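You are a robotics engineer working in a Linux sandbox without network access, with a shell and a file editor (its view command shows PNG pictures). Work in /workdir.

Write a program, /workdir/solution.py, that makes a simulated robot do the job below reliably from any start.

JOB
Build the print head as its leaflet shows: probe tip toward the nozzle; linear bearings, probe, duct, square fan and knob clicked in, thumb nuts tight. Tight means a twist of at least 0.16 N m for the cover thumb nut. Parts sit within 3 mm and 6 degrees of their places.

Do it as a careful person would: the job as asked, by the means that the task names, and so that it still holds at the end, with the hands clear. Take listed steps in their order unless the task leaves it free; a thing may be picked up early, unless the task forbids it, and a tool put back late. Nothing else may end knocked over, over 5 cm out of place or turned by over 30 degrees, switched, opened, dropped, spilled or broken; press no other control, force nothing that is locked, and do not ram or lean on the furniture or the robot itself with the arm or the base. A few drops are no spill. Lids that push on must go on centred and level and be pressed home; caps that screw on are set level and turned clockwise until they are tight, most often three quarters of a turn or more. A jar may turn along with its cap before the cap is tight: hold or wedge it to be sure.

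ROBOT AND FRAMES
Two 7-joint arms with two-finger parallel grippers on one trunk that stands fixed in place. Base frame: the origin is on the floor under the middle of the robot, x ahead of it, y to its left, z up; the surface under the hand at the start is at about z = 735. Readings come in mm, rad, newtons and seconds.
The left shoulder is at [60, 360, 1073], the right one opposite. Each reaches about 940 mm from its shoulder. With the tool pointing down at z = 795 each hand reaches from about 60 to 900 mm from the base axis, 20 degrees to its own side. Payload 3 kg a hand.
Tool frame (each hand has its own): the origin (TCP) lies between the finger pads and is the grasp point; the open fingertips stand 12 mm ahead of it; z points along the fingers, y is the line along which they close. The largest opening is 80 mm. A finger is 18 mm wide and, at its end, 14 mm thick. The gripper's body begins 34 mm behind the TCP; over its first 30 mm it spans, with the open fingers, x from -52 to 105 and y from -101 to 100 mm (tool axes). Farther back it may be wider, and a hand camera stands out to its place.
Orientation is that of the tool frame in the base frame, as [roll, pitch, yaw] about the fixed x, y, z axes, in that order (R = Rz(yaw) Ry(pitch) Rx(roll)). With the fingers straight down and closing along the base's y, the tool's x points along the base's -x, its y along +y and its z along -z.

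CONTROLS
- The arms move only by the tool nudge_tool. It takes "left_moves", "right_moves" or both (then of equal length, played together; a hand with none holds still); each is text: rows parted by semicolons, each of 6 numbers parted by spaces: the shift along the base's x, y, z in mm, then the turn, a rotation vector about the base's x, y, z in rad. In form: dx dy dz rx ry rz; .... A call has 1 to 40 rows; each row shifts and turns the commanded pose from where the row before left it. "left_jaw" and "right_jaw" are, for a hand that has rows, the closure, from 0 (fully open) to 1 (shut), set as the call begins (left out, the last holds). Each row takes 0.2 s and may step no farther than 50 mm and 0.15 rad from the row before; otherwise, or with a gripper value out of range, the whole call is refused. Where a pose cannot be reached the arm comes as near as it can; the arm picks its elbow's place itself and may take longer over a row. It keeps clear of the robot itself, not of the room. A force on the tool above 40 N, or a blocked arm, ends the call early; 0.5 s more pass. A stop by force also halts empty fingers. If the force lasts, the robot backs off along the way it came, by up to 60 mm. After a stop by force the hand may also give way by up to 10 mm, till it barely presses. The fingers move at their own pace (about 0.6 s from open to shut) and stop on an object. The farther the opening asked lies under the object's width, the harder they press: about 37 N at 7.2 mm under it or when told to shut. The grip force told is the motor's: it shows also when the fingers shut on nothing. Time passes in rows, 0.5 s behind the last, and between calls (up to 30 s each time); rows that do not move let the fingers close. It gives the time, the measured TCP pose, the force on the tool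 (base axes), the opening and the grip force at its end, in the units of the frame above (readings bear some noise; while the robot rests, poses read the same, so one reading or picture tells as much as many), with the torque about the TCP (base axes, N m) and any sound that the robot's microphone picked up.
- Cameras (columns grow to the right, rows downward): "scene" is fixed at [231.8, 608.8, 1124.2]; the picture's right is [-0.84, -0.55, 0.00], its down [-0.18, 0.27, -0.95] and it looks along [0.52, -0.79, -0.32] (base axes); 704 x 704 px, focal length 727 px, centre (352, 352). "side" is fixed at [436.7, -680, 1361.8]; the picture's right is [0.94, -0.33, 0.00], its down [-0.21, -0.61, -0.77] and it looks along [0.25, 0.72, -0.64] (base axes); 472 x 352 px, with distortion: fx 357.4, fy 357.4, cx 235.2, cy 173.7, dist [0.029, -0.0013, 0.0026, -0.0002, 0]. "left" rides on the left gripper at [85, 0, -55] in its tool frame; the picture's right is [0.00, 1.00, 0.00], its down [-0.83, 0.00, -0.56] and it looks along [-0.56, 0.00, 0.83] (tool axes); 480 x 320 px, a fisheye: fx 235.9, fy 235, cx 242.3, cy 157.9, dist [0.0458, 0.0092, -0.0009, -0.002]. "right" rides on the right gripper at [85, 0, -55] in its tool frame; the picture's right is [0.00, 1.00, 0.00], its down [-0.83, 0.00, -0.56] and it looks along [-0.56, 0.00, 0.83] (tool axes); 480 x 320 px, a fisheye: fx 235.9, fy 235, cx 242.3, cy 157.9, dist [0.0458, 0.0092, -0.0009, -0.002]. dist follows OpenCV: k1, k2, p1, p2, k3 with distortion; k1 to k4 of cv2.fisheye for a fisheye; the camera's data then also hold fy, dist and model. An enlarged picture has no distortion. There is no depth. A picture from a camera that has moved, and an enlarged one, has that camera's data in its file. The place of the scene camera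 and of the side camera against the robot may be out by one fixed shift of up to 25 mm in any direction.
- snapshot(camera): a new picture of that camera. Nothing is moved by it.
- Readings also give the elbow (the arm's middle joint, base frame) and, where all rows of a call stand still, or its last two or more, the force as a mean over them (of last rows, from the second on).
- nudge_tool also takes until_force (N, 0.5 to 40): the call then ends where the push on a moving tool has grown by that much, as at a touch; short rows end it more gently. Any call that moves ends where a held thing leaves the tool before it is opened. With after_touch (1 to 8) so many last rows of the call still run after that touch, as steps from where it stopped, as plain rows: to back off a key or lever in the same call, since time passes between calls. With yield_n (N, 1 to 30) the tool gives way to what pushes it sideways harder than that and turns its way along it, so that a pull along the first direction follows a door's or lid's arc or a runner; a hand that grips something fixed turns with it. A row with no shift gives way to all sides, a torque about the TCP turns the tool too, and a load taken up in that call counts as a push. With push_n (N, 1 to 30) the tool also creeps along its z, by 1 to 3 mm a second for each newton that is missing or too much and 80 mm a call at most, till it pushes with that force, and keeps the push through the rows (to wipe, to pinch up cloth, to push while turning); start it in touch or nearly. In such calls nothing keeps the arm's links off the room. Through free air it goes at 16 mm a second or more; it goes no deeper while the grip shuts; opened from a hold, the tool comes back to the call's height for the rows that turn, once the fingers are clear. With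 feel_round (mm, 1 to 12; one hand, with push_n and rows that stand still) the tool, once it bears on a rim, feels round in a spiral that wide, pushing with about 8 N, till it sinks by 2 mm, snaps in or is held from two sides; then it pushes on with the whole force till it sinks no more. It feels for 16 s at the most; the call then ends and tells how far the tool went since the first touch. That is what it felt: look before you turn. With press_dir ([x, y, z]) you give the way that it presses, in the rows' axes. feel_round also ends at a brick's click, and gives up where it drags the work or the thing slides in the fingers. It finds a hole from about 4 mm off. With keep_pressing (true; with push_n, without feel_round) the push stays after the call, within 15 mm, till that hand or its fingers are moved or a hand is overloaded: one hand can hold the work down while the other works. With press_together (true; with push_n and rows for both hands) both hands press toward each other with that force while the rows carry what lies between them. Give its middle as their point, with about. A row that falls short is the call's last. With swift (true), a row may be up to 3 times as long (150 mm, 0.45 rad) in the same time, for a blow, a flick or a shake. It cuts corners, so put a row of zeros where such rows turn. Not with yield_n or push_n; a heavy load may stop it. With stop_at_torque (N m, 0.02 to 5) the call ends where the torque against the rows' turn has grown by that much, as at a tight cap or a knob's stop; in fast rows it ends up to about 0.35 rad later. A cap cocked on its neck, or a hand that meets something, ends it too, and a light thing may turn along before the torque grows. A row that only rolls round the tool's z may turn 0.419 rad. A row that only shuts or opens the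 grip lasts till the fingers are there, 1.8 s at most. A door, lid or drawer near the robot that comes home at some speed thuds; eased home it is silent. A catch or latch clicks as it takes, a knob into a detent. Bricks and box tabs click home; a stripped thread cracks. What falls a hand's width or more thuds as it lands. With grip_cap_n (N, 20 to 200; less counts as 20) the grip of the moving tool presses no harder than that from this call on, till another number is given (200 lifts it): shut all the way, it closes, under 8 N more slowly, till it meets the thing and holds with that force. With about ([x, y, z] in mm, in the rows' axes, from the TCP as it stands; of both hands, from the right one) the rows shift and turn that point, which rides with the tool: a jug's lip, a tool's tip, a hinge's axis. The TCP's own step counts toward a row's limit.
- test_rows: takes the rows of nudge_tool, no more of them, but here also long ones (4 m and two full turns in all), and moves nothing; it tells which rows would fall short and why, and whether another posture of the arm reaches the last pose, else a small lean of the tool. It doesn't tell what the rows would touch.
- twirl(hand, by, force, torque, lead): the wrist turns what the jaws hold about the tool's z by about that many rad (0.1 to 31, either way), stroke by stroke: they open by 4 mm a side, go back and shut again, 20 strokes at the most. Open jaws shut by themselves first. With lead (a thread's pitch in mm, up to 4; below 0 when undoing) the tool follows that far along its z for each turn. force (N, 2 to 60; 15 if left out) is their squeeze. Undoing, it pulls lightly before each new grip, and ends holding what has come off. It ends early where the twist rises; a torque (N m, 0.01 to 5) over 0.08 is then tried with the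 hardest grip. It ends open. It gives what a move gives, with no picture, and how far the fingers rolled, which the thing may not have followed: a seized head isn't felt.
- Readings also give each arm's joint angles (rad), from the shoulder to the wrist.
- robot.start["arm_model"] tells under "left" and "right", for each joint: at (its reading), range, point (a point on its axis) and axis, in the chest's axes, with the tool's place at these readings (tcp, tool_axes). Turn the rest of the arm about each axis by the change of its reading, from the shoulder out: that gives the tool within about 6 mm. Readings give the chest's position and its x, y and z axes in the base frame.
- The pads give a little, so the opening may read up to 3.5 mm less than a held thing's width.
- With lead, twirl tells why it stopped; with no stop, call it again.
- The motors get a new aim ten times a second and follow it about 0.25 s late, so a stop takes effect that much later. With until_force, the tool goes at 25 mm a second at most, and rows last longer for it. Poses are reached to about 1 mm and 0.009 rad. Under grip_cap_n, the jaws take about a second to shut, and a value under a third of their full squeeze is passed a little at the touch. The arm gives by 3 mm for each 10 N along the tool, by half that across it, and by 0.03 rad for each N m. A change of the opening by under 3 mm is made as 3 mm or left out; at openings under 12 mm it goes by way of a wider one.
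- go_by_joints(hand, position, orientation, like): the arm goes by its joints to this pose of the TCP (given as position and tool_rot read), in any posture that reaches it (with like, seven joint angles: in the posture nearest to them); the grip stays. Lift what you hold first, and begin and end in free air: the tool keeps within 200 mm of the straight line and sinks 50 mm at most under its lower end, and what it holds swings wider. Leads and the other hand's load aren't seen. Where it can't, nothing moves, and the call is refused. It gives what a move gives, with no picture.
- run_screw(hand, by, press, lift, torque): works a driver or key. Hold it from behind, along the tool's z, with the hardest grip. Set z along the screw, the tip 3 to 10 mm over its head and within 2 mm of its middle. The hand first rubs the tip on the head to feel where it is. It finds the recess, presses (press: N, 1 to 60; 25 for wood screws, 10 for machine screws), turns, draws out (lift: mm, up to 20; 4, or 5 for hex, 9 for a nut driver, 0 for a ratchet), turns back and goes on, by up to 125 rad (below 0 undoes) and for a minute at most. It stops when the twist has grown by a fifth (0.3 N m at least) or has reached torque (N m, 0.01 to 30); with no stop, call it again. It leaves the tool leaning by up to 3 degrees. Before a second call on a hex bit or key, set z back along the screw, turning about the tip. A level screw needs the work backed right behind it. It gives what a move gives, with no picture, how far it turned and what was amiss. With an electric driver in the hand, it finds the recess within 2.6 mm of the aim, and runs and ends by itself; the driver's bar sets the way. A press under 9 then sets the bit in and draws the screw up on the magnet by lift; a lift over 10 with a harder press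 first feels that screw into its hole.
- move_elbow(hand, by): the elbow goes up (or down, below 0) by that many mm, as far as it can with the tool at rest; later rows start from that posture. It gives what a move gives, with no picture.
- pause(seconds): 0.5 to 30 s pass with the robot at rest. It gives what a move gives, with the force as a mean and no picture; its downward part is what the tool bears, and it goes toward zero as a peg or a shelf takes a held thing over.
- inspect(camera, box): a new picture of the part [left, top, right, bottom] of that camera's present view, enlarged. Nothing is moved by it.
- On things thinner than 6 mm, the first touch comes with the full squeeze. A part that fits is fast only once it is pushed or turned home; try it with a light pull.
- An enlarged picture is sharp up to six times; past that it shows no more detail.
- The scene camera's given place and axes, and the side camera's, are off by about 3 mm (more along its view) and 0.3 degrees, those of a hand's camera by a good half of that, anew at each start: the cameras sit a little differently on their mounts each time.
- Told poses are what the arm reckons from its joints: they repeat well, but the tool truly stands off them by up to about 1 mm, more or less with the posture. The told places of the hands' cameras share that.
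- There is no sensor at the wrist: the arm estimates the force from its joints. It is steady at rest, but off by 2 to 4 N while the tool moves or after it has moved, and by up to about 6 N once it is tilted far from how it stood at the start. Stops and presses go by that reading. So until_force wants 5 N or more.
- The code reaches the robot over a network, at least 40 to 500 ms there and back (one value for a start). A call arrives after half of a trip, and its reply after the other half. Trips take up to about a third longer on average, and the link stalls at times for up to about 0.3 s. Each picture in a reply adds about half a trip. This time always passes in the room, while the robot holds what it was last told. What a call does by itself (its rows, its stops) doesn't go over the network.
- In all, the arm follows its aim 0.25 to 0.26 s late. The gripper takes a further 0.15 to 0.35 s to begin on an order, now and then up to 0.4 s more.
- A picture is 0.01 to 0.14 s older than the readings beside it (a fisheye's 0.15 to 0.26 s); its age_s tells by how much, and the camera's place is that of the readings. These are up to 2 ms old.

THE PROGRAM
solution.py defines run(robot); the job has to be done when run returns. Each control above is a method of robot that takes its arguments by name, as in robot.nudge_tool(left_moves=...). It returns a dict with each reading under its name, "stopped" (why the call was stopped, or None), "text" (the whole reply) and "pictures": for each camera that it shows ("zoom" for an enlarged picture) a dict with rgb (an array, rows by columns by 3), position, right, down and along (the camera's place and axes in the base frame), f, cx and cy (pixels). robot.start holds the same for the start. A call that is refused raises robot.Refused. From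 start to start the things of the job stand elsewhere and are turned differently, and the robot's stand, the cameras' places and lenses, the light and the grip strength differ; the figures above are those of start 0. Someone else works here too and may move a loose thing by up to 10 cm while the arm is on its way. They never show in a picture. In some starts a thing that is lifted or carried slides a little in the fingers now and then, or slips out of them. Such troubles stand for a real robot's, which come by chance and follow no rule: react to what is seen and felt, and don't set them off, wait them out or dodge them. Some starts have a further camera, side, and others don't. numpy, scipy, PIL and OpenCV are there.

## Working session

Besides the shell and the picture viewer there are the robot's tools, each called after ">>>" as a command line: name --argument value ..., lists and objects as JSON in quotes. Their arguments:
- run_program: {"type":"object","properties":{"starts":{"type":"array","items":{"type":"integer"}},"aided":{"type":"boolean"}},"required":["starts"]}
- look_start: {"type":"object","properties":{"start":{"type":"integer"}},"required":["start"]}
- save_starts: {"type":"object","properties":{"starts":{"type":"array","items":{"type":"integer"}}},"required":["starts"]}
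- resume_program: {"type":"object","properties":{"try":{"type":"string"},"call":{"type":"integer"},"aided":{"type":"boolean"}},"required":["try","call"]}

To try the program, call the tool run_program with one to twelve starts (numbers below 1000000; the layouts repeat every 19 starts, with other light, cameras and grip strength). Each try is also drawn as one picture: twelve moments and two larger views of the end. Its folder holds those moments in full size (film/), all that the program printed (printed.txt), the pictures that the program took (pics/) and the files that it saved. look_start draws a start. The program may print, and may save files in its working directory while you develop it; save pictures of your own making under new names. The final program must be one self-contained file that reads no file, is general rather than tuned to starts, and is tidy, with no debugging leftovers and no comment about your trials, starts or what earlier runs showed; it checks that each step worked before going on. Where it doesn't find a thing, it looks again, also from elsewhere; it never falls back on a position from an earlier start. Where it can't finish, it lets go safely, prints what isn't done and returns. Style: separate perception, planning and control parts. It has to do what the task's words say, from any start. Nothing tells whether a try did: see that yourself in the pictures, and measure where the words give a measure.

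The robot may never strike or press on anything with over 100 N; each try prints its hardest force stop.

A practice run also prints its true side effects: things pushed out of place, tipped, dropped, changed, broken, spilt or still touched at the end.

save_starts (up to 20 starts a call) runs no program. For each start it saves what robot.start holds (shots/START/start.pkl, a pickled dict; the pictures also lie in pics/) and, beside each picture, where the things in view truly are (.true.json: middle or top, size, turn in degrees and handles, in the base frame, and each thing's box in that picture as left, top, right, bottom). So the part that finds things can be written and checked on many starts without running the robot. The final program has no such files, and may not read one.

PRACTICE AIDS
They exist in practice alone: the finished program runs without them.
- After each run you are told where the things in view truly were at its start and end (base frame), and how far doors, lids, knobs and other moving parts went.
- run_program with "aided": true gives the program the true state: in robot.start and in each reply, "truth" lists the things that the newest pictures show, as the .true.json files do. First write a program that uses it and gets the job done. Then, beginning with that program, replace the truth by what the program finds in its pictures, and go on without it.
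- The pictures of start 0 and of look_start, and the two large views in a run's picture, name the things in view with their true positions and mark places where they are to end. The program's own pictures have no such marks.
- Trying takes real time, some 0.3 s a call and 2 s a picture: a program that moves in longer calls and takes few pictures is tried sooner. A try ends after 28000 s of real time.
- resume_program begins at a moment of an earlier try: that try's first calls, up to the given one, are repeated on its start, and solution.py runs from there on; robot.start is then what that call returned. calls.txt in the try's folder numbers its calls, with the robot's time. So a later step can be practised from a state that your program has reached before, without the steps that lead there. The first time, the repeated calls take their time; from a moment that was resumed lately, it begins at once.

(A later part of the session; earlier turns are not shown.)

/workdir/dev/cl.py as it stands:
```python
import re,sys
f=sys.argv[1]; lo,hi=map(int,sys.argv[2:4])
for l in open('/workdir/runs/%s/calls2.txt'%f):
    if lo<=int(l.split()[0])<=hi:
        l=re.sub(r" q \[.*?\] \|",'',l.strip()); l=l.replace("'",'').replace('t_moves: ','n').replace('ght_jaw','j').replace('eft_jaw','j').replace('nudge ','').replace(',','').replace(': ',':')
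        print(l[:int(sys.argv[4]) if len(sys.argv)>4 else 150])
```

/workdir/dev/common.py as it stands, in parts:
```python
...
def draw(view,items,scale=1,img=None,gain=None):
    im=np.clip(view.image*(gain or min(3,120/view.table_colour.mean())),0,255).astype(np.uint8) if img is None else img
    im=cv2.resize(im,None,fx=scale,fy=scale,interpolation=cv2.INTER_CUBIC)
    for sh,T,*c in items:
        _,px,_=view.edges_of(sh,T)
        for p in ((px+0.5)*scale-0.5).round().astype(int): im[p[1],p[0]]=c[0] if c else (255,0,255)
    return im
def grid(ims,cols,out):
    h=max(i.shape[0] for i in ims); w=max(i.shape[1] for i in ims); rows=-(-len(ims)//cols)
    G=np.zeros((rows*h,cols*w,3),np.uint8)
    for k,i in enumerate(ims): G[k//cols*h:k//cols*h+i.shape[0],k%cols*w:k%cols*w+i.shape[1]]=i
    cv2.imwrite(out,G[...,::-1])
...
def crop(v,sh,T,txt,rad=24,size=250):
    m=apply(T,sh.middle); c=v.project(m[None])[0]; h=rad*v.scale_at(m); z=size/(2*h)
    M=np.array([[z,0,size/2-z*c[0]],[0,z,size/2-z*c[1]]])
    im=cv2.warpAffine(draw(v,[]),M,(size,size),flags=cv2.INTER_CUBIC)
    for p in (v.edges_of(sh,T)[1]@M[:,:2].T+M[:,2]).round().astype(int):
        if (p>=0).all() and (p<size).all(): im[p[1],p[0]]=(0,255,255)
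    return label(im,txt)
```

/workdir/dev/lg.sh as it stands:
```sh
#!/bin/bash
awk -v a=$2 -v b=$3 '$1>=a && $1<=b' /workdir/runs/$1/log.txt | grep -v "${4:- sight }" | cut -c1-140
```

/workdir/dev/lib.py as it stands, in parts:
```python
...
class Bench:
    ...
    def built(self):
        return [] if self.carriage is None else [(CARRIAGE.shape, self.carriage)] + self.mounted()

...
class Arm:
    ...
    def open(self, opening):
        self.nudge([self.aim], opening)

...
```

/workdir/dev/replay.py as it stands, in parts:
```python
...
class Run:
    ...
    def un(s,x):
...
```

>>> run_program --starts '[12,53,54,55,56,38,42,52,39,41,45,46]'

```text
start 12: the program ran to its end; ended at 454 s after 290 calls; force stops 0; side effects: none; picture: runs/027_start12/film.png
truly, at the start (base frame, mm): head carriage middle [600.0, 11.0, 767.0], turned -91.0 degrees; extruder motor middle [736.0, 175.0, 763.0], turned 72.0 degrees; extruder body middle [617.0, 229.0, 744.0], turned 42.0 degrees; drive gear middle [481.0, 196.0, 742.0], turned 107.0 degrees; idler wheel middle [406.0, 39.0, 740.0], turned -50.0 degrees; extruder cover middle [453.0, 267.0, 738.0], turned 139.0 degrees; hot end middle [593.0, -157.0, 743.0], turned 134.0 degrees; round blower middle [571.0, -255.0, 742.0], turned 144.0 degrees; cover thumb nut middle [488.0, 48.0, 741.0], turned -114.0 degrees; cover thumb nut middle [468.0, 136.0, 741.0], turned 12.0 degrees; feed knob middle [561.0, 113.0, 740.0], turned 35.0 degrees; square fan middle [741.0, -46.0, 740.0], turned 173.0 degrees; air duct middle [531.0, -143.0, 746.0], turned -126.0 degrees; bed probe middle [435.0, -283.0, 741.0], turned 0.0 degrees; linear bearing middle [667.0, -160.0, 742.0], turned -144.0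 degrees; linear bearing middle [652.0, -279.0, 742.0], turned -4.0 degrees
truly, at the end (base frame, mm): head carriage middle [606.0, 14.0, 767.0], turned -91.0 degrees; extruder motor middle [736.0, 175.0, 763.0], turned 72.0 degrees; extruder body middle [617.0, 229.0, 744.0], turned 42.0 degrees; drive gear middle [481.0, 196.0, 742.0], turned 107.0 degrees; idler wheel middle [406.0, 39.0, 740.0], turned -50.0 degrees; extruder cover middle [453.0, 267.0, 738.0], turned 139.0 degrees; hot end middle [593.0, -155.0, 743.0], turned 132.0 degrees; round blower middle [550.0, -109.0, 759.0], turned 61.0 degrees; cover thumb nut middle [488.0, 48.0, 741.0], turned -114.0 degrees; cover thumb nut middle [468.0, 136.0, 741.0], turned 12.0 degrees; feed knob middle [561.0, 113.0, 740.0], turned 35.0 degrees; square fan middle [741.0, -46.0, 740.0], turned 173.0 degrees; air duct middle [540.0, 3.0, 753.0], turned -92.0 degrees; bed probe middle [571.0, 66.0, 755.0], turned -91.0 degrees; linear bearing middle [670.0, 51.0, 748.0], turned 88.0 degrees; linear bearing middle [669.0, -9.0, 748.0], turned 89.0 degrees
189 Trying again: the right hand stopped in row 7 (right hand): the held thing left the tool; the commanded pose is now the measured one
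218 Trying again: the left hand fell short
223 Trying again: the left hand fell short
228 Trying again: the left hand fell short
233 Trying again: the left hand fell short
238 Trying again: the left hand fell short
243 Trying again: the left hand fell short
248 Trying again: the left hand fell short
253 Trying again: the left hand fell short
258 Trying again: the left hand fell short
263 Trying again: the left hand fell short
268 Trying again: the left hand fell short
273 Trying again: the left hand fell short
278 Gave up: the left hand fell short
280 Trying again: the left hand fell short
285 Trying again: the left hand fell short
290 Not mounted: blower, hot end, motor, extruder body, idler wheel, drive gear, cover, thumb nut, thumb nut, knob, square fan
real 629 cpu 76

start 53: the program ran to its end; ended at 926 s after 637 calls; force stops 0; side effects: none; picture: runs/027_start53/film.png
truly, at the start (base frame, mm): head carriage middle [521.0, 14.0, 767.0], turned -87.0 degrees; extruder motor middle [466.0, 240.0, 763.0], turned -61.0 degrees; extruder body middle [564.0, 187.0, 744.0], turned 170.0 degrees; drive gear middle [372.0, 5.0, 742.0], turned 87.0 degrees; idler wheel middle [405.0, 115.0, 740.0], turned -88.0 degrees; extruder cover middle [369.0, 227.0, 738.0], turned 8.0 degrees; hot end middle [548.0, -202.0, 743.0], turned -22.0 degrees; round blower middle [575.0, -316.0, 742.0], turned 136.0 degrees; cover thumb nut middle [384.0, 54.0, 741.0], turned 63.0 degrees; cover thumb nut middle [355.0, 142.0, 741.0], turned -33.0 degrees; feed knob middle [703.0, 24.0, 740.0], turned -157.0 degrees; square fan middle [614.0, -198.0, 740.0], turned -112.0 degrees; air duct middle [466.0, -162.0, 746.0], turned -89.0 degrees; bed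 probe middle [525.0, -100.0, 741.0], turned -127.0 degrees; linear bearing middle [523.0, 131.0, 742.0], turned 18.0 degrees; linear bearing middle [381.0, -304.0, 742.0], turned 100.0 degrees
truly, at the end (base frame, mm): head carriage middle [555.0, 33.0, 767.0], turned -138.0 degrees; extruder motor middle [575.0, 22.0, 769.0], turned -48.0 degrees; extruder body middle [575.0, 22.0, 774.0], turned -138.0 degrees; drive gear middle [576.0, 22.0, 774.0], turned -51.0 degrees; idler wheel middle [588.0, 33.0, 776.0], turned -54.0 degrees; extruder cover middle [575.0, 22.0, 786.0], turned -138.0 degrees; hot end middle [544.0, 69.0, 773.0], turned -138.0 degrees; round blower middle [508.0, 33.0, 748.0], turned -138.0 degrees; cover thumb nut middle [606.0, 51.0, 796.0], turned -83.0 degrees; cover thumb nut middle [544.0, -6.0, 796.0], turned 165.0 degrees; feed knob middle [575.0, 22.0, 796.0], turned 124.0 degrees; square fan middle [553.0, 59.0, 787.0], turned -48.0 degrees; air duct middle [501.0, 74.0, 753.0], turned -137.0 degrees; bed probe middle [568.0, 94.0, 755.0], turned -137.0 degrees; linear bearing middle [625.0, 12.0, 748.0], turned 42.0 degrees; linear bearing middle [581.0, -28.0, 748.0], turned 42.0 degrees
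202 Trying again: the hot end is not where it was seen
584 Trying again: the knob slid in the fingers
637 The print head is built.
real 1884 cpu 93

start 54: the program ran to its end; ended at 3322 s after 1851 calls; force stops 0; side effects: none; picture: runs/027_start54/film.png
truly, at the start (base frame, mm): head carriage middle [527.0, 85.0, 767.0], turned -101.0 degrees; extruder motor middle [672.0, 74.0, 763.0], turned 18.0 degrees; extruder body middle [609.0, 274.0, 744.0], turned 59.0 degrees; drive gear middle [371.0, 233.0, 742.0], turned 88.0 degrees; idler wheel middle [385.0, 326.0, 740.0], turned 3.0 degrees; extruder cover middle [479.0, 299.0, 738.0], turned -124.0 degrees; hot end middle [619.0, -57.0, 743.0], turned -49.0 degrees; round blower middle [570.0, -247.0, 742.0], turned -70.0 degrees; cover thumb nut middle [380.0, 93.0, 741.0], turned -159.0 degrees; cover thumb nut middle [397.0, 148.0, 741.0], turned 112.0 degrees; feed knob middle [503.0, 201.0, 740.0], turned -4.0 degrees; square fan middle [630.0, -163.0, 740.0], turned -151.0 degrees; air duct middle [475.0, -95.0, 746.0], turned -119.0 degrees; bed probe middle [477.0, -225.0, 741.0], turned -173.0 degrees; linear bearing middle [522.0, -106.0, 742.0], turned 58.0 degrees; linear bearing middle [416.0, 192.0, 742.0], turned -75.0 degrees
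truly, at the end (base frame, mm): head carriage middle [554.0, 134.0, 767.0], turned -136.0 degrees; extruder motor middle [576.0, 124.0, 769.0], turned 44.0 degrees; extruder body middle [575.0, 124.0, 774.0], turned -135.0 degrees; drive gear middle [576.0, 124.0, 774.0], turned 39.0 degrees; idler wheel middle [587.0, 136.0, 776.0], turned 8.0 degrees; extruder cover middle [575.0, 124.0, 786.0], turned -135.0 degrees; hot end middle [542.0, 169.0, 773.0], turned -136.0 degrees; round blower middle [507.0, 133.0, 748.0], turned -136.0 degrees; cover thumb nut middle [545.0, 95.0, 796.0], turned 123.0 degrees; cover thumb nut middle [605.0, 154.0, 796.0], turned -93.0 degrees; feed knob middle [484.0, -36.0, 740.0], turned -30.0 degrees; square fan middle [630.0, -163.0, 740.0], turned -151.0 degrees; air duct middle [499.0, 172.0, 753.0], turned -136.0 degrees; bed probe middle [565.0, 196.0, 755.0], turned -137.0 degrees; linear bearing middle [583.0, 74.0, 748.0], turned 45.0 degrees; linear bearing middle [625.0, 116.0, 748.0], turned 44.0 degrees
342 Trying again: the drive gear slid in the fingers
633 Trying again: the fingers missed the knob
882 Trying again: the knob did not go in as it was held
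904 Trying again: the knob slid in the fingers
1000 Trying again: the knob did not go in as it was held
1098 Trying again: the knob slid in the fingers
1196 Trying again: the knob did not go in as it was held
1289 Trying again: the knob slid in the fingers
1295 Trying again: the knob is not where it was seen
1386 Trying again: the knob did not go in as it was held
1482 Trying again: the knob slid in the fingers
1572 Trying again: the knob did not go in as it was held
1663 Trying again: the knob did not go in as it was held
1757 Trying again: the knob did not go in as it was held
1849 Gave up: the knob did not go in as it was held
1851 Not mounted: knob, square fan
real 5309 cpu 251

start 55: the program ran to its end; ended at 1201 s after 728 calls; force stops 0; side effects: none; picture: runs/027_start55/film.png
truly, at the start (base frame, mm): head carriage middle [531.0, 10.0, 767.0], turned -106.0 degrees; extruder motor middle [395.0, -52.0, 763.0], turned -25.0 degrees; extruder body middle [614.0, 207.0, 744.0], turned -76.0 degrees; drive gear middle [604.0, 117.0, 742.0], turned 90.0 degrees; idler wheel middle [621.0, -181.0, 740.0], turned 31.0 degrees; extruder cover middle [398.0, 240.0, 738.0], turned 103.0 degrees; hot end middle [700.0, 67.0, 743.0], turned 72.0 degrees; round blower middle [539.0, -168.0, 742.0], turned -116.0 degrees; cover thumb nut middle [680.0, 8.0, 741.0], turned -173.0 degrees; cover thumb nut middle [399.0, 128.0, 741.0], turned 99.0 degrees; feed knob middle [462.0, -302.0, 740.0], turned -1.0 degrees; square fan middle [524.0, -330.0, 740.0], turned -59.0 degrees; air duct middle [464.0, -109.0, 746.0], turned -99.0 degrees; bed probe middle [338.0, -185.0, 741.0], turned -63.0 degrees; linear bearing middle [454.0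, 125.0, 742.0], turned 56.0 degrees; linear bearing middle [574.0, -248.0, 742.0], turned 36.0 degrees
truly, at the end (base frame, mm): head carriage middle [540.0, 26.0, 767.0], turned -140.0 degrees; extruder motor middle [560.0, 14.0, 769.0], turned -50.0 degrees; extruder body middle [560.0, 15.0, 774.0], turned -140.0 degrees; drive gear middle [561.0, 14.0, 774.0], turned 60.0 degrees; idler wheel middle [573.0, 25.0, 776.0], turned 65.0 degrees; extruder cover middle [560.0, 14.0, 786.0], turned 39.0 degrees; hot end middle [531.0, 62.0, 773.0], turned -140.0 degrees; round blower middle [493.0, 28.0, 748.0], turned -140.0 degrees; cover thumb nut middle [593.0, 41.0, 796.0], turned -24.0 degrees; cover thumb nut middle [528.0, -12.0, 796.0], turned -5.0 degrees; feed knob middle [560.0, 14.0, 796.0], turned -91.0 degrees; square fan middle [540.0, 52.0, 787.0], turned 130.0 degrees; air duct middle [488.0, 69.0, 753.0], turned -141.0 degrees; bed probe middle [556.0, 86.0, 755.0], turned -141.0 degrees; linear bearing middle [563.0, -36.0, 748.0], turned 40.0 degrees; linear bearing middle [609.0, 2.0, 748.0], turned 39.0 degrees
75 Trying again: the probe lay too cramped to be held properly
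247 Trying again: the left hand stopped in row 2 (left hand): the held thing left the tool; the commanded pose is now the measured one
660 Trying again: the knob slid in the fingers
728 The print head is built.
real 2183 cpu 206

start 56: the program ran to its end; ended at 1169 s after 759 calls; force stops 0; side effects: none; picture: runs/027_start56/film.png
truly, at the start (base frame, mm): head carriage middle [626.0, 69.0, 767.0], turned 93.0 degrees; extruder motor middle [388.0, 284.0, 763.0], turned 46.0 degrees; extruder body middle [455.0, 172.0, 744.0], turned 50.0 degrees; drive gear middle [501.0, -22.0, 742.0], turned -118.0 degrees; idler wheel middle [348.0, 209.0, 740.0], turned 65.0 degrees; extruder cover middle [358.0, 131.0, 738.0], turned 113.0 degrees; hot end middle [687.0, 233.0, 743.0], turned -66.0 degrees; round blower middle [746.0, -170.0, 742.0], turned 62.0 degrees; cover thumb nut middle [516.0, 277.0, 741.0], turned 13.0 degrees; cover thumb nut middle [475.0, 86.0, 741.0], turned 116.0 degrees; feed knob middle [491.0, -79.0, 740.0], turned -122.0 degrees; square fan middle [442.0, -13.0, 740.0], turned 90.0 degrees; air duct middle [539.0, -41.0, 746.0], turned -98.0 degrees; bed probe middle [594.0, -111.0, 741.0], turned -11.0 degrees; linear bearing middle [644.0, -155.0, 742.0], turned -103.0 degrees; linear bearing middle [629.0, -202.0, 742.0], turned -92.0 degrees
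truly, at the end (base frame, mm): head carriage middle [652.0, 47.0, 767.0], turned 57.0 degrees; extruder motor middle [629.0, 52.0, 769.0], turned 58.0 degrees; extruder body middle [628.0, 52.0, 774.0], turned 57.0 degrees; drive gear middle [629.0, 52.0, 774.0], turned 151.0 degrees; idler wheel middle [619.0, 38.0, 776.0], turned 117.0 degrees; extruder cover middle [629.0, 52.0, 786.0], turned 57.0 degrees; hot end middle [671.0, 15.0, 773.0], turned 58.0 degrees; round blower middle [697.0, 59.0, 748.0], turned 57.0 degrees; cover thumb nut middle [652.0, 87.0, 796.0], turned -96.0 degrees; cover thumb nut middle [606.0, 16.0, 796.0], turned 29.0 degrees; feed knob middle [629.0, 52.0, 796.0], turned -132.0 degrees; square fan middle [660.0, 22.0, 787.0], turned 147.0 degrees; air duct middle [714.0, 22.0, 753.0], turned 57.0 degrees; bed probe middle [654.0, -16.0, 755.0], turned 57.0 degrees; linear bearing middle [611.0, 99.0, 748.0], turned -123.0 degrees; linear bearing middle [578.0, 49.0, 748.0], turned -123.0 degrees
524 Trying again: the left hand stopped in row 11 (left hand): the held thing left the tool; the commanded pose is now the measured one
576 Trying again: the right hand stopped in row 4 (right hand): the held thing left the tool; the commanded pose is now the measured one
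759 The print head is built.
real 2182 cpu 152

start 38: the program ran to its end; ended at 1303 s after 759 calls; force stops 0; side effects: none; picture: runs/027_start38/film.png
truly, at the start (base frame, mm): head carriage middle [772.0, -65.0, 767.0], turned -89.0 degrees; extruder motor middle [667.0, 136.0, 763.0], turned -133.0 degrees; extruder body middle [540.0, 48.0, 744.0], turned 159.0 degrees; drive gear middle [651.0, 78.0, 742.0], turned 97.0 degrees; idler wheel middle [573.0, 120.0, 740.0], turned 176.0 degrees; extruder cover middle [802.0, 243.0, 738.0], turned 32.0 degrees; hot end middle [536.0, -344.0, 743.0], turned -14.0 degrees; round blower middle [720.0, -281.0, 742.0], turned 45.0 degrees; cover thumb nut middle [651.0, -151.0, 741.0], turned 43.0 degrees; cover thumb nut middle [647.0, 243.0, 741.0], turned 88.0 degrees; feed knob middle [732.0, 81.0, 740.0], turned 45.0 degrees; square fan middle [716.0, -191.0, 740.0], turned 3.0 degrees; air duct middle [623.0, -67.0, 746.0], turned -86.0 degrees; bed probe middle [614.0, -318.0, 741.0], turned 33.0 degrees; linear bearing middle [625.0, -3.0, 742.0], turned -132.0 degrees; linear bearing middle [501.0, -62.0, 742.0], turned -1.0 degrees
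truly, at the end (base frame, mm): head carriage middle [684.0, -37.0, 767.0], turned -151.0 degrees; extruder motor middle [702.0, -53.0, 769.0], turned 119.0 degrees; extruder body middle [702.0, -52.0, 774.0], turned -151.0 degrees; drive gear middle [702.0, -53.0, 774.0], turned 56.0 degrees; idler wheel middle [716.0, -44.0, 776.0], turned 119.0 degrees; extruder cover middle [702.0, -52.0, 786.0], turned -151.0 degrees; hot end middle [683.0, -1.0, 773.0], turned -151.0 degrees; round blower middle [638.0, -27.0, 748.0], turned -151.0 degrees; cover thumb nut middle [665.0, -73.0, 796.0], turned 88.0 degrees; cover thumb nut middle [739.0, -33.0, 796.0], turned 56.0 degrees; feed knob middle [702.0, -53.0, 796.0], turned 44.0 degrees; square fan middle [689.0, -12.0, 787.0], turned 29.0 degrees; air duct middle [641.0, 14.0, 753.0], turned -151.0 degrees; bed probe middle [712.0, 19.0, 755.0], turned -151.0 degrees; linear bearing middle [748.0, -74.0, 748.0], turned -152.0 degrees; linear bearing middle [695.0, -103.0, 748.0], turned 28.0 degrees
74 Trying again: the left hand stopped in row 4 (left hand): the held thing left the tool; the commanded pose is now the measured one
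245 Trying again: the right hand stopped in row 2 (right hand): the held thing left the tool; the commanded pose is now the measured one
310 Trying again: the right hand stopped in row 5 (right hand): the held thing left the tool; the commanded pose is now the measured one
759 The print head is built.
real 2304 cpu 187

start 42: the program ran to its end; ended at 1313 s after 728 calls; force stops 0; side effects: none; picture: runs/027_start42/film.png
truly, at the start (base frame, mm): head carriage middle [484.0, -4.0, 767.0], turned -93.0 degrees; extruder motor middle [507.0, 172.0, 763.0], turned 69.0 degrees; extruder body middle [516.0, 261.0, 744.0], turned 164.0 degrees; drive gear middle [560.0, 123.0, 742.0], turned 178.0 degrees; idler wheel middle [354.0, 19.0, 740.0], turned 5.0 degrees; extruder cover middle [378.0, 221.0, 738.0], turned -46.0 degrees; hot end middle [622.0, -9.0, 743.0], turned 104.0 degrees; round blower middle [583.0, -194.0, 742.0], turned 97.0 degrees; cover thumb nut middle [607.0, 188.0, 741.0], turned 125.0 degrees; cover thumb nut middle [603.0, 77.0, 741.0], turned 120.0 degrees; feed knob middle [362.0, -314.0, 740.0], turned 47.0 degrees; square fan middle [504.0, -288.0, 740.0], turned 157.0 degrees; air duct middle [444.0, -146.0, 746.0], turned -62.0 degrees; bed probe middle [341.0, -84.0, 741.0], turned -109.0 degrees; linear bearing middle [298.0, -254.0, 742.0], turned -5.0 degrees; linear bearing middle [303.0, 30.0, 742.0], turned -54.0 degrees
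truly, at the end (base frame, mm): head carriage middle [498.0, -16.0, 767.0], turned -105.0 degrees; extruder motor middle [522.0, -14.0, 769.0], turned 75.0 degrees; extruder body middle [522.0, -13.0, 774.0], turned -105.0 degrees; drive gear middle [521.0, -13.0, 774.0], turned 133.0 degrees; idler wheel middle [526.0, 3.0, 776.0], turned 50.0 degrees; extruder cover middle [521.0, -14.0, 786.0], turned -105.0 degrees; hot end middle [470.0, 9.0, 773.0], turned -105.0 degrees; round blower middle [459.0, -41.0, 748.0], turned -105.0 degrees; cover thumb nut middle [532.0, 27.0, 796.0], turned 101.0 degrees; cover thumb nut middle [511.0, -54.0, 796.0], turned 83.0 degrees; feed knob middle [522.0, -14.0, 796.0], turned -178.0 degrees; square fan middle [483.0, 5.0, 787.0], turned -105.0 degrees; air duct middle [431.0, -11.0, 753.0], turned -106.0 degrees; bed probe middle [476.0, 43.0, 755.0], turned -106.0 degrees; linear bearing middle [553.0, -53.0, 748.0], turned -105.0 degrees; linear bearing middle [569.0, 5.0, 748.0], turned 76.0 degrees
728 The print head is built.
real 2481 cpu 97

start 52: the program ran to its end; ended at 1074 s after 650 calls; force stops 0; side effects: none; picture: runs/027_start52/film.png
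truly, at the start (base frame, mm): head carriage middle [553.0, -1.0, 767.0], turned 85.0 degrees; extruder motor middle [515.0, 275.0, 763.0], turned -41.0 degrees; extruder body middle [621.0, 179.0, 744.0], turned 11.0 degrees; drive gear middle [347.0, 142.0, 742.0], turned 32.0 degrees; idler wheel middle [480.0, 155.0, 740.0], turned 11.0 degrees; extruder cover middle [376.0, 248.0, 738.0], turned 119.0 degrees; hot end middle [641.0, -149.0, 743.0], turned -20.0 degrees; round blower middle [563.0, -296.0, 742.0], turned 146.0 degrees; cover thumb nut middle [532.0, 123.0, 741.0], turned -81.0 degrees; cover thumb nut middle [435.0, -141.0, 741.0], turned -179.0 degrees; feed knob middle [494.0, -128.0, 740.0], turned -161.0 degrees; square fan middle [414.0, 98.0, 740.0], turned -163.0 degrees; air duct middle [424.0, -28.0, 746.0], turned -126.0 degrees; bed probe middle [683.0, -270.0, 741.0], turned -43.0 degrees; linear bearing middle [402.0, 26.0, 742.0], turned -70.0 degrees; linear bearing middle [498.0, -172.0, 742.0], turned 16.0 degrees
truly, at the end (base frame, mm): head carriage middle [578.0, -13.0, 767.0], turned 64.0 degrees; extruder motor middle [555.0, -11.0, 769.0], turned -116.0 degrees; extruder body middle [555.0, -11.0, 774.0], turned 64.0 degrees; drive gear middle [555.0, -11.0, 774.0], turned -78.0 degrees; idler wheel middle [548.0, -27.0, 776.0], turned 45.0 degrees; extruder cover middle [555.0, -11.0, 786.0], turned 64.0 degrees; hot end middle [601.0, -42.0, 773.0], turned 64.0 degrees; round blower middle [622.0, 4.0, 748.0], turned 64.0 degrees; cover thumb nut middle [573.0, 27.0, 796.0], turned -120.0 degrees; cover thumb nut middle [536.0, -49.0, 796.0], turned 121.0 degrees; feed knob middle [555.0, -11.0, 796.0], turned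 180.0 degrees; square fan middle [589.0, -37.0, 787.0], turned -116.0 degrees; air duct middle [643.0, -31.0, 753.0], turned 63.0 degrees; bed probe middle [588.0, -75.0, 755.0], turned 64.0 degrees; linear bearing middle [505.0, -20.0, 748.0], turned 64.0 degrees; linear bearing middle [531.0, 34.0, 748.0], turned 64.0 degrees
216 Trying again: the hot end slid in the fingers
622 Trying again: the square fan slid in the fingers
650 The print head is built.
real 2225 cpu 94

start 39: the program ran to its end; ended at 1191 s after 715 calls; force stops 0; side effects: none; picture: runs/027_start39/film.png
truly, at the start (base frame, mm): head carriage middle [554.0, 3.0, 767.0], turned -166.0 degrees; extruder motor middle [562.0, 244.0, 763.0], turned 95.0 degrees; extruder body middle [725.0, 222.0, 744.0], turned 79.0 degrees; drive gear middle [675.0, -88.0, 742.0], turned -151.0 degrees; idler wheel middle [401.0, 45.0, 740.0], turned -19.0 degrees; extruder cover middle [444.0, 239.0, 738.0], turned 77.0 degrees; hot end middle [683.0, 86.0, 743.0], turned 16.0 degrees; round blower middle [636.0, -209.0, 742.0], turned -4.0 degrees; cover thumb nut middle [528.0, -123.0, 741.0], turned -118.0 degrees; cover thumb nut middle [436.0, -54.0, 741.0], turned -180.0 degrees; feed knob middle [619.0, 186.0, 740.0], turned -78.0 degrees; square fan middle [737.0, -208.0, 740.0], turned -74.0 degrees; air duct middle [624.0, -124.0, 746.0], turned -65.0 degrees; bed probe middle [570.0, -300.0, 741.0], turned -56.0 degrees; linear bearing middle [591.0, 125.0, 742.0], turned 124.0 degrees; linear bearing middle [741.0, 3.0, 742.0], turned 92.0 degrees
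truly, at the end (base frame, mm): head carriage middle [589.0, 8.0, 767.0], turned 156.0 degrees; extruder motor middle [587.0, -15.0, 769.0], turned 66.0 degrees; extruder body middle [587.0, -15.0, 774.0], turned 156.0 degrees; drive gear middle [587.0, -15.0, 774.0], turned 174.0 degrees; idler wheel middle [602.0, -22.0, 776.0], turned 166.0 degrees; extruder cover middle [587.0, -15.0, 786.0], turned -24.0 degrees; hot end middle [617.0, 32.0, 773.0], turned -24.0 degrees; round blower middle [570.0, 51.0, 748.0], turned 156.0 degrees; cover thumb nut middle [549.0, 2.0, 796.0], turned -156.0 degrees; cover thumb nut middle [625.0, -32.0, 796.0], turned 159.0 degrees; feed knob middle [587.0, -15.0, 795.0], turned -58.0 degrees; square fan middle [612.0, 20.0, 787.0], turned -24.0 degrees; air duct middle [604.0, 74.0, 753.0], turned 156.0 degrees; bed probe middle [650.0, 20.0, 755.0], turned 155.0 degrees; linear bearing middle [543.0, -40.0, 748.0], turned 156.0 degrees; linear bearing middle [598.0, -65.0, 748.0], turned 156.0 degrees
171 Trying again: the duct slid in the fingers
238 Trying again: the right hand stopped in row 4 (right hand): the held thing left the tool; the commanded pose is now the measured one
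715 The print head is built.
real 2284 cpu 134

start 41: the program ran to its end; ended at 1272 s after 823 calls; force stops 0; side effects: none; picture: runs/027_start41/film.png
truly, at the start (base frame, mm): head carriage middle [512.0, -9.0, 767.0], turned -9.0 degrees; extruder motor middle [706.0, 107.0, 763.0], turned 159.0 degrees; extruder body middle [643.0, 238.0, 744.0], turned -82.0 degrees; drive gear middle [461.0, 212.0, 742.0], turned 27.0 degrees; idler wheel middle [550.0, -150.0, 740.0], turned -160.0 degrees; extruder cover middle [527.0, 197.0, 738.0], turned 119.0 degrees; hot end middle [676.0, 18.0, 743.0], turned -3.0 degrees; round blower middle [611.0, -307.0, 742.0], turned -21.0 degrees; cover thumb nut middle [391.0, 206.0, 741.0], turned 53.0 degrees; cover thumb nut middle [369.0, -69.0, 741.0], turned -125.0 degrees; feed knob middle [396.0, -123.0, 740.0], turned -140.0 degrees; square fan middle [696.0, -165.0, 740.0], turned 27.0 degrees; air duct middle [488.0, -207.0, 746.0], turned -70.0 degrees; bed probe middle [511.0, -343.0, 741.0], turned -164.0 degrees; linear bearing middle [627.0, -106.0, 742.0], turned -108.0 degrees; linear bearing middle [387.0, 63.0, 742.0], turned 145.0 degrees
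truly, at the end (base frame, mm): head carriage middle [522.0, 0.0, 767.0], turned -45.0 degrees; extruder motor middle [532.0, 20.0, 769.0], turned 45.0 degrees; extruder body middle [531.0, 20.0, 774.0], turned -45.0 degrees; drive gear middle [532.0, 20.0, 774.0], turned -40.0 degrees; idler wheel middle [519.0, 32.0, 776.0], turned 152.0 degrees; extruder cover middle [532.0, 20.0, 786.0], turned 135.0 degrees; hot end middle [487.0, -12.0, 773.0], turned -45.0 degrees; round blower middle [524.0, -47.0, 748.0], turned -45.0 degrees; cover thumb nut middle [561.0, -9.0, 796.0], turned -81.0 degrees; cover thumb nut middle [502.0, 50.0, 796.0], turned -72.0 degrees; feed knob middle [532.0, 20.0, 796.0], turned -122.0 degrees; square fan middle [496.0, -3.0, 787.0], turned 45.0 degrees; air duct middle [484.0, -56.0, 753.0], turned -44.0 degrees; bed probe middle [460.0, 10.0, 755.0], turned -44.0 degrees; linear bearing middle [582.0, 28.0, 748.0], turned -45.0 degrees; linear bearing middle [540.0, 71.0, 748.0], turned -45.0 degrees
185 Trying again: the blower is not where it was seen
405 Trying again: the left hand stopped in row 6 (left hand): the held thing left the tool; the commanded pose is now the measured one
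470 Trying again: the carriage has turned away
601 Trying again: the carriage has turned away
823 The print head is built.
real 2630 cpu 134

start 45: the program ran to its end; ended at 697 s after 259 calls; force stops 0; side effects: none; picture: runs/027_start45/film.png
truly, at the start (base frame, mm): head carriage middle [480.0, -29.0, 767.0], turned 5.0 degrees; extruder motor middle [641.0, 36.0, 763.0], turned 63.0 degrees; extruder body middle [700.0, 138.0, 744.0], turned -121.0 degrees; drive gear middle [654.0, -24.0, 742.0], turned -126.0 degrees; idler wheel middle [596.0, -259.0, 740.0], turned -28.0 degrees; extruder cover middle [423.0, 143.0, 738.0], turned -48.0 degrees; hot end middle [447.0, -417.0, 743.0], turned 6.0 degrees; round blower middle [441.0, -291.0, 742.0], turned -79.0 degrees; cover thumb nut middle [601.0, -53.0, 741.0], turned 171.0 degrees; cover thumb nut middle [346.0, 105.0, 741.0], turned -29.0 degrees; feed knob middle [476.0, -142.0, 740.0], turned -179.0 degrees; square fan middle [514.0, -217.0, 740.0], turned -54.0 degrees; air duct middle [334.0, -147.0, 746.0], turned -111.0 degrees; bed probe middle [304.0, -56.0, 741.0], turned 1.0 degrees; linear bearing middle [283.0, -345.0, 742.0], turned 88.0 degrees; linear bearing middle [432.0, -361.0, 742.0], turned 177.0 degrees
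truly, at the end (base frame, mm): head carriage middle [480.0, -31.0, 767.0], turned 5.0 degrees; extruder motor middle [641.0, 36.0, 763.0], turned 63.0 degrees; extruder body middle [700.0, 138.0, 744.0], turned -121.0 degrees; drive gear middle [654.0, -24.0, 742.0], turned -126.0 degrees; idler wheel middle [596.0, -259.0, 740.0], turned -28.0 degrees; extruder cover middle [423.0, 143.0, 738.0], turned -48.0 degrees; hot end middle [447.0, -417.0, 743.0], turned 6.0 degrees; round blower middle [441.0, -291.0, 742.0], turned -79.0 degrees; cover thumb nut middle [601.0, -53.0, 741.0], turned 171.0 degrees; cover thumb nut middle [346.0, 105.0, 741.0], turned -29.0 degrees; feed knob middle [476.0, -142.0, 740.0], turned -179.0 degrees; square fan middle [514.0, -217.0, 740.0], turned -54.0 degrees; air duct middle [334.0, -147.0, 746.0], turned -111.0 degrees; bed probe middle [433.0, -71.0, 755.0], turned 5.0 degrees; linear bearing middle [283.0, -345.0, 742.0], turned 88.0 degrees; linear bearing middle [432.0, -361.0, 742.0], turned 177.0 degrees
107 Trying again: the left hand fell short
119 Trying again: the left hand fell short
129 Trying again: the left hand fell short
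139 Trying again: the left hand fell short
152 Trying again: the left hand fell short
162 Trying again: the left hand fell short
172 Trying again: the left hand fell short
184 Trying again: the left hand fell short
194 Trying again: the left hand fell short
206 Trying again: the left hand fell short
216 Trying again: the left hand fell short
228 Trying again: the left hand fell short
241 Trying again: the left hand fell short
253 Gave up: the left hand fell short
259 Not mounted: bearing, bearing, duct, blower, hot end, motor, extruder body, idler wheel, drive gear, cover, thumb nut, thumb nut, knob, square fan
real 681 cpu 43

start 46: the program ran to its end; ended at 1079 s after 641 calls; force stops 0; side effects: none; picture: runs/027_start46/film.png
truly, at the start (base frame, mm): head carriage middle [492.0, 32.0, 767.0], turned 6.0 degrees; extruder motor middle [667.0, 165.0, 763.0], turned -27.0 degrees; extruder body middle [530.0, 231.0, 744.0], turned -141.0 degrees; drive gear middle [377.0, 263.0, 742.0], turned 9.0 degrees; idler wheel middle [411.0, 170.0, 740.0], turned 147.0 degrees; extruder cover middle [332.0, -6.0, 738.0], turned -38.0 degrees; hot end middle [575.0, -181.0, 743.0], turned -165.0 degrees; round blower middle [550.0, -296.0, 742.0], turned 45.0 degrees; cover thumb nut middle [448.0, 268.0, 741.0], turned 119.0 degrees; cover thumb nut middle [382.0, -79.0, 741.0], turned 166.0 degrees; feed knob middle [298.0, -215.0, 740.0], turned -56.0 degrees; square fan middle [389.0, -324.0, 740.0], turned -143.0 degrees; air duct middle [476.0, -186.0, 746.0], turned -88.0 degrees; bed probe middle [285.0, -154.0, 741.0], turned 125.0 degrees; linear bearing middle [676.0, -121.0, 742.0], turned 143.0 degrees; linear bearing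 middle [474.0, -347.0, 742.0], turned 147.0 degrees
truly, at the end (base frame, mm): head carriage middle [496.0, 14.0, 767.0], turned -13.0 degrees; extruder motor middle [493.0, 37.0, 769.0], turned 77.0 degrees; extruder body middle [493.0, 37.0, 774.0], turned -13.0 degrees; drive gear middle [493.0, 37.0, 774.0], turned 106.0 degrees; idler wheel middle [477.0, 41.0, 776.0], turned 140.0 degrees; extruder cover middle [493.0, 37.0, 786.0], turned 167.0 degrees; hot end middle [473.0, -14.0, 773.0], turned -13.0 degrees; round blower middle [522.0, -24.0, 748.0], turned -13.0 degrees; cover thumb nut middle [534.0, 28.0, 796.0], turned 126.0 degrees; cover thumb nut middle [452.0, 47.0, 796.0], turned -169.0 degrees; feed knob middle [493.0, 37.0, 796.0], turned 21.0 degrees; square fan middle [476.0, -1.0, 787.0], turned 167.0 degrees; air duct middle [493.0, -53.0, 753.0], turned -13.0 degrees; bed probe middle [438.0, -9.0, 755.0], turned -12.0 degrees; linear bearing middle [473.0, 84.0, 748.0], turned 167.0 degrees; linear bearing middle [532.0, 71.0, 748.0], turned 167.0 degrees
124 Trying again: the bearing is not where it was seen
249 Trying again: the motor is not where it was seen
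641 The print head is built.
real 2119 cpu 87
```

```bash
cd /workdir/dev
./lg.sh 027_start12 186 224 | cut -c1-170; python3 cl.py 027_start12 208 223 330; echo; ./lg.sh 027_start45 92 120 | cut -c1-170; python3 cl.py 027_start45 100 109 330
```

```text
186 lower 10 False [0.3 0.2 0.2] ['snap']
188 < take 50.5
189 !! Trying again: the right hand stopped in row 7 (right hand): the held thing left the tool; the commanded pose is now the measured one
191 > mount ======== blower
193 sight_carriage 0.91 [605.1  13.1 735. ]
199 strange_spots [array([ 591.1, -199.9,  739. ]), array([ 582.1, -202.9,  784. ]), array([ 558.1, -172.9,  757. ]), array([ 606.1, -235.9,
205 sight_fallen blower 0.71 [ 593.4 -204.7  742.3] tilt 177
205 > rescue blower
205 way left [ 594.7 -184.1  749.1] lean 0.39 open 67 cost 6.6 tilt after 83 [ 540.4 -106.8  781.1]
210 lower 8 False [-0.3 -0.4  0.7] []
214 lower 7 True [ 0.1  0.1 12.4] []
216 < rescue 
218 !! Trying again: the left hand fell short
221 > mount ======== blower
223 !! Trying again: the left hand fell short
208 t358 r {n1} [351.0 -570.2 1044.2] F [2.8 -1.0 0.4] Mz -0.23 w 79.4 0.1
209 t363 l {j:0.16 n19} [594.7 -183.8 848.8] F [-2.2 -0.2 -0.6] Mz 0.16 w 67.1 0.0
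210 t371 l {l_force:8 n35} [594.4 -184.5 749.8] F [-0.2 -0.8 1.1] Mz 0.06 w 67.1 0.1
211 t373 l {j:1.0 n1} [594.4 -184.5 750.0] F [-0.3 -0.4 1.5] Mz 0.07 w 48.8 28.9
212 t376 l {n9} [594.6 -184.4 775.4] F [0.0 0.5 -1.1] Mz -0.14 w 48.8 28.8
213 t382 l {n27} [539.9 -106.3 806.5] F [-0.5 -1.5 -0.9] Mz 0.27 w 48.8 29.0
214 t386 l {l_force:7 n20} [540.5 -106.7 781.5] F [-0.1 -1.7 0.7] Mz 0.3 w 48.8 29.3 stopped in row 17 (left hand)
215 t388 l {j:0.04 n1} [540.4 -106.8 782.3] F [-0.5 -1.5 -0.8] Mz 0.28 w 76.8 0.1
216 t389 l {n5} [539.2 -106.3 850.5] F [-0.2 -0.9 -0.5] Mz 0.12 w 76.8 0.0
217 t390 l {n1} [539.9 -107.0 864.5] F [-0.1 -1.9 -0.6] Mz 0.07 w 76.8 0.0
218 t396 l {j:0.0 n34} [404.9 371.9 988.5] F [0.2 -0.5 -0.5] Mz 0.03 w 79.8 0.0 left hand out of reach approached as far as the arm can:row 25 (row 25:joint 1 5 6 at its end (1 is at the shoulder); short by 21.0 mm and 0.122 rad)
219 t397 l {j:0.0 n1} [405.0 371.7 988.5] F [0.3 -0.6 -0.6] Mz 0.03 w 79.8 0.1
220 t398 l {n1} [405.0 371.8 988.5] F [0.3 -0.6 -0.6] Mz 0.03 w 79.8 0.1
221 t398 l {n10} [404.9 373.1 988.6] F [-1.1 -1.2 -0.6] Mz 0.06 w 79.8 0.0 left hand out of reach approached as far as the arm can:row 1 (row 1:joint 1 5 6 at its end (1 is at the shoulder); short by 20.0 mm and 0.122 rad)
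222 t399 l {n1} [404.9 373.0 988.6] F [-1.1 -1.1 -0.6] Mz 0.06 w 79.8 0.0
223 t400 l {j:0.0 n10} [404.2 375.3 988.6] F [0.1 -0.5 -1.1] Mz 0.06 w 79.8 0.0 left hand out of reach approached as far as the arm can:row 1 (row 1:joint 1 5 6 at its end (1 is at the shoulder); short by 19.0 mm and 0.105 rad)

93 fit_flat [-0.5 -0.  -0.3][0. 0. 0.] 0.89
93 offset_along -1.00
93 fit_seated [-0.2 -0.5  0.4][ 0.3 -0.   0.4] 0.75
93 > press 
95 lower 32.0 True [ 0.2 -1.2 15.7] ['snap']
95 < press ['snap']
98 fit_flat [-0.3  0.3 -0.1][0.  0.  0.1] 0.93
98 fit_seated [0.1 0.1 0. ][-0.4  0.1  0.4] 0.81
98 > mount ======== bearing
103 > take bearing [ 282.3 -346.5  742.5] 0.96 v2 left g0 f0 lean 0.00 play 14 cost 3.5
107 !! Trying again: the left hand fell short
114 > mount ======== bearing
114 > take bearing [ 282.3 -346.5  742.5] 0.96 v2 left g0 f0 lean 0.00 play 14 cost 3.5
119 !! Trying again: the left hand fell short
100 t180 move_ l {hand:left by:300} [432.1 -69.0 865.4] F [-1.0 -1.0 0.0] Mz -0.16 w 79.9 0.0 left hand out of reach approached as far as the arm can:row 1
101 t186 l {j:0.0 n21} [349.7 570.2 1043.3] F [0.2 0.8 -0.1] Mz -0.13 w 79.9 0.0
102 t188 r {n6} [291.8 -344.6 1029.8] F [-0.2 -1.6 -1.8] Mz 0.13 w 79.9 0.0
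103 inspect right
104 t190 r {n1} [292.2 -344.1 1029.8] F [0.2 -1.4 -1.3] Mz 0.09 w 79.9 0.0
105 t192 r {j:0.0 n6} [349.8 -569.9 1042.7] F [-0.9 0.2 0.3] Mz -0.07 w 79.9 0.0
106 t200 l {j:0.0 n40} [282.0 -10.5 927.1] F [-0.9 0.0 0.4] Mz -0.12 w 79.9 0.1
107 t206 l {j:0.0 n23} [246.8 -309.4 867.5] F [-1.8 0.0 -0.9] Mz -0.07 w 79.9 0.2 left hand out of reach approached as far as the arm can:row 21 (row 21:the arm would meet the other arm; short by 6.0 mm and 0.017 rad)
108 t207 l {j:0.0 n1} [246.9 -309.4 869.2] F [-1.5 -0.1 0.4] Mz -0.06 w 79.9 0.0
109 t208 l {n1} [246.9 -309.3 869.0] F [-2.1 -0.1 -0.9] Mz -0.04 w 79.9 0.1
```

```bash
cd /workdir/dev; ./lg.sh 027_start54 575 830 'turn_nut\|swivel' | cut -c1-150 | head -48
```

```text
627 < screw True
630 fit_flat [-0.1 -0.   0. ][0.  0.  0.8] 0.89
630 fit_seated [-0.  -0.4 -0.1][-1.8  0.2  0. ] 0.86
630 > mount ======== knob
630 > rescue knob
630 way right [496.6 208.2 748.4] lean -0.72 open 32 cost 3.0 tilt after 0 [444.5 233.2 748.1]
632 lower 8 True [-0.   0.3  2. ] []
633 !! Trying again: the fingers missed the knob
635 > mount ======== knob
640 sight_carriage 0.83 [543.8 130.6 735. ]
646 strange_spots [array([598.7, 184.1, 739. ]), array([589.7, 187.1, 760. ]), array([478.7, 331.1, 808. ]), array([598.7, 205.1, 748. ])]
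652 sight_fallen knob 0.98 [596.9 184.3 737.9] tilt 175
652 > rescue knob
652 way left [600.2 187.6 749.1] lean 0.39 open 39 cost 8.0 tilt after 107 [458.6 242.7 753.9]
654 lower 8 False [-0.2 -0.2  1. ] []
658 lower 7 True [-1.7  0.8 12.4] []
660 < rescue 
662 sight_carriage 0.82 [544.5 130.3 735. ]
668 strange_spots [array([462.6, 258.1, 742. ]), array([459.6, 258.1, 766. ]), array([405.6, 354.1, 805. ]), array([417.6, 360.1, 784. ])]
677 sight_fallen knob 0.99 [463.5 258.5 739.6] tilt 173
677 > rescue knob
677 way left [462.  259.3 748.6] lean 0.20 open 38 cost 6.6 tilt after 107 [397.3 240.6 752.5]
679 lower 8 False [0.1 0.1 0.3] []
683 lower 7 True [ 0.1 -0.4 12. ] []
685 < rescue 
687 sight_carriage 0.83 [544.1 130.3 735. ]
694 strange_spots [array([384.6, 219.1, 739. ]), array([384.6, 222.1, 763. ]), array([324.6, 345.1, 808. ]), array([384.6, 363.1, 772. ])]
701 sight_fallen knob 0.98 [385.4 219.1 739.1] tilt 180
701 > rescue knob
701 way right [386.9 218.2 748. ] lean 0.20 open 38 cost 6.9 tilt after 114 [382.3 150.8 752.5]
706 lower 8 False [-0.  -0.7  1. ] []
710 lower 7 True [-1.3  1.6 11.1] []
712 < rescue 
718 sight_carriage 0.82 [543.8 130.4 735. ]
725 strange_spots [array([369.6, 175.3, 742. ]), array([366.6, 175.3, 766. ]), array([327.6, 160.3, 808. ]), array([381.6, 190.3, 757. ])]
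732 sight_fallen knob 0.99 [369.1 175.3 739.6] tilt 174
732 > rescue knob
732 way right [370.7 176.2 748.6] lean 0.20 open 40 cost 7.2 tilt after 118 [393.1 104.7 752.5]
737 lower 8 False [0.4 1.4 0.2] []
741 lower 7 True [-0.5  1.  11.3] []
743 < rescue 
792 > take knob [395.9 132.4 740.1] 0.49 v2 left g0 f0 lean 0.00 play 14 cost 0.0
795 sight knob 0.60 [392.9 130.9 740.2]
797 lower 12 False [ 0.6  0.7 -0.4] []
798 fit_closely [1.2 0.1 0.8][ 0. -0. -0.] 0.47 0.64
799 lower 10 False [-0.1  0.6  0. ] []
801 < take 22.9
803 fit_held [ 0.   0.5 -0.9][0.9 1.7 0. ] 0.57
```

```bash
cd /workdir/dev
grep -h "sight_fallen" ../runs/02[67]_*/log.txt | awk '{print}' | cut -c1-90 | grep -v "0\.[0-4][0-9] \[" | head -40; python3 - <<'E'
from replay import *
ims=[]
for name,k in (('027_start39',-1),('026_start6',-1),('027_start12',0)):
    r=Run(name); e=[e for e in r.log if e[1]=='sight_fallen'][k]; a,res=r.un(e[2]),r.un(e[3])
    for v in a[0]:
        im=draw(v,[]); ims.append(im)
grid(ims,3,'/workdir/pics/a.png')
from PIL import Image
im=Image.open('/workdir/pics/a.png'); w=im.width//3; out=Image.new('RGB',(960,960))
for i in range(9):
    x,y=i%3*w,i//3*w; out.paste(im.crop((x+80,y+80,x+400,y+400)),(i%3*320,i//3*320))
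out.save('/workdir/pics/a.png')
E
```

```text
316 sight_fallen idler wheel 0.96 [640.7 -26.3 739.8] tilt 4
242 sight_fallen duct 0.87 [625.6  20.9 753.7] tilt 1
167 sight_fallen duct 0.89 [496.9 -67.  744.3] tilt 89
421 sight_fallen cover 0.79 [440.3 150.  739.3] tilt 1
118 sight_fallen bearing 0.90 [ 562.9 -150.5  742.2] tilt 2
221 sight_fallen hot end 0.89 [ 573.2 -180.8  742.9] tilt 1
205 sight_fallen blower 0.71 [ 593.4 -204.7  742.3] tilt 177
90 sight_fallen bearing 0.90 [626.2  -3.7 743.4] tilt 2
261 sight_fallen blower 0.85 [ 717.6 -280.7  743.7] tilt 2
328 sight_fallen hot end 0.88 [ 576.  -271.1  741.6] tilt 3
256 sight_fallen hot end 0.95 [712.3 131.8 743.4] tilt 0
421 sight_fallen thumb nut 0.86 [409.3 -33.5 741. ] tilt 1
652 sight_fallen knob 0.98 [596.9 184.3 737.9] tilt 175
677 sight_fallen knob 0.99 [463.5 258.5 739.6] tilt 173
701 sight_fallen knob 0.98 [385.4 219.1 739.1] tilt 180
732 sight_fallen knob 0.99 [369.1 175.3 739.6] tilt 174
91 sight_fallen probe 0.59 [523.6 173.2 742.7] tilt 7
263 sight_fallen hot end 0.88 [694.8  60.3 744.7] tilt 1
540 sight_fallen thumb nut 0.84 [591.7 155.2 741.9] tilt 178
565 sight_fallen thumb nut 0.85 [474.9 154.5 740.9] tilt 1
595 sight_fallen thumb nut 0.80 [496.5 147.  740.4] tilt 7
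```

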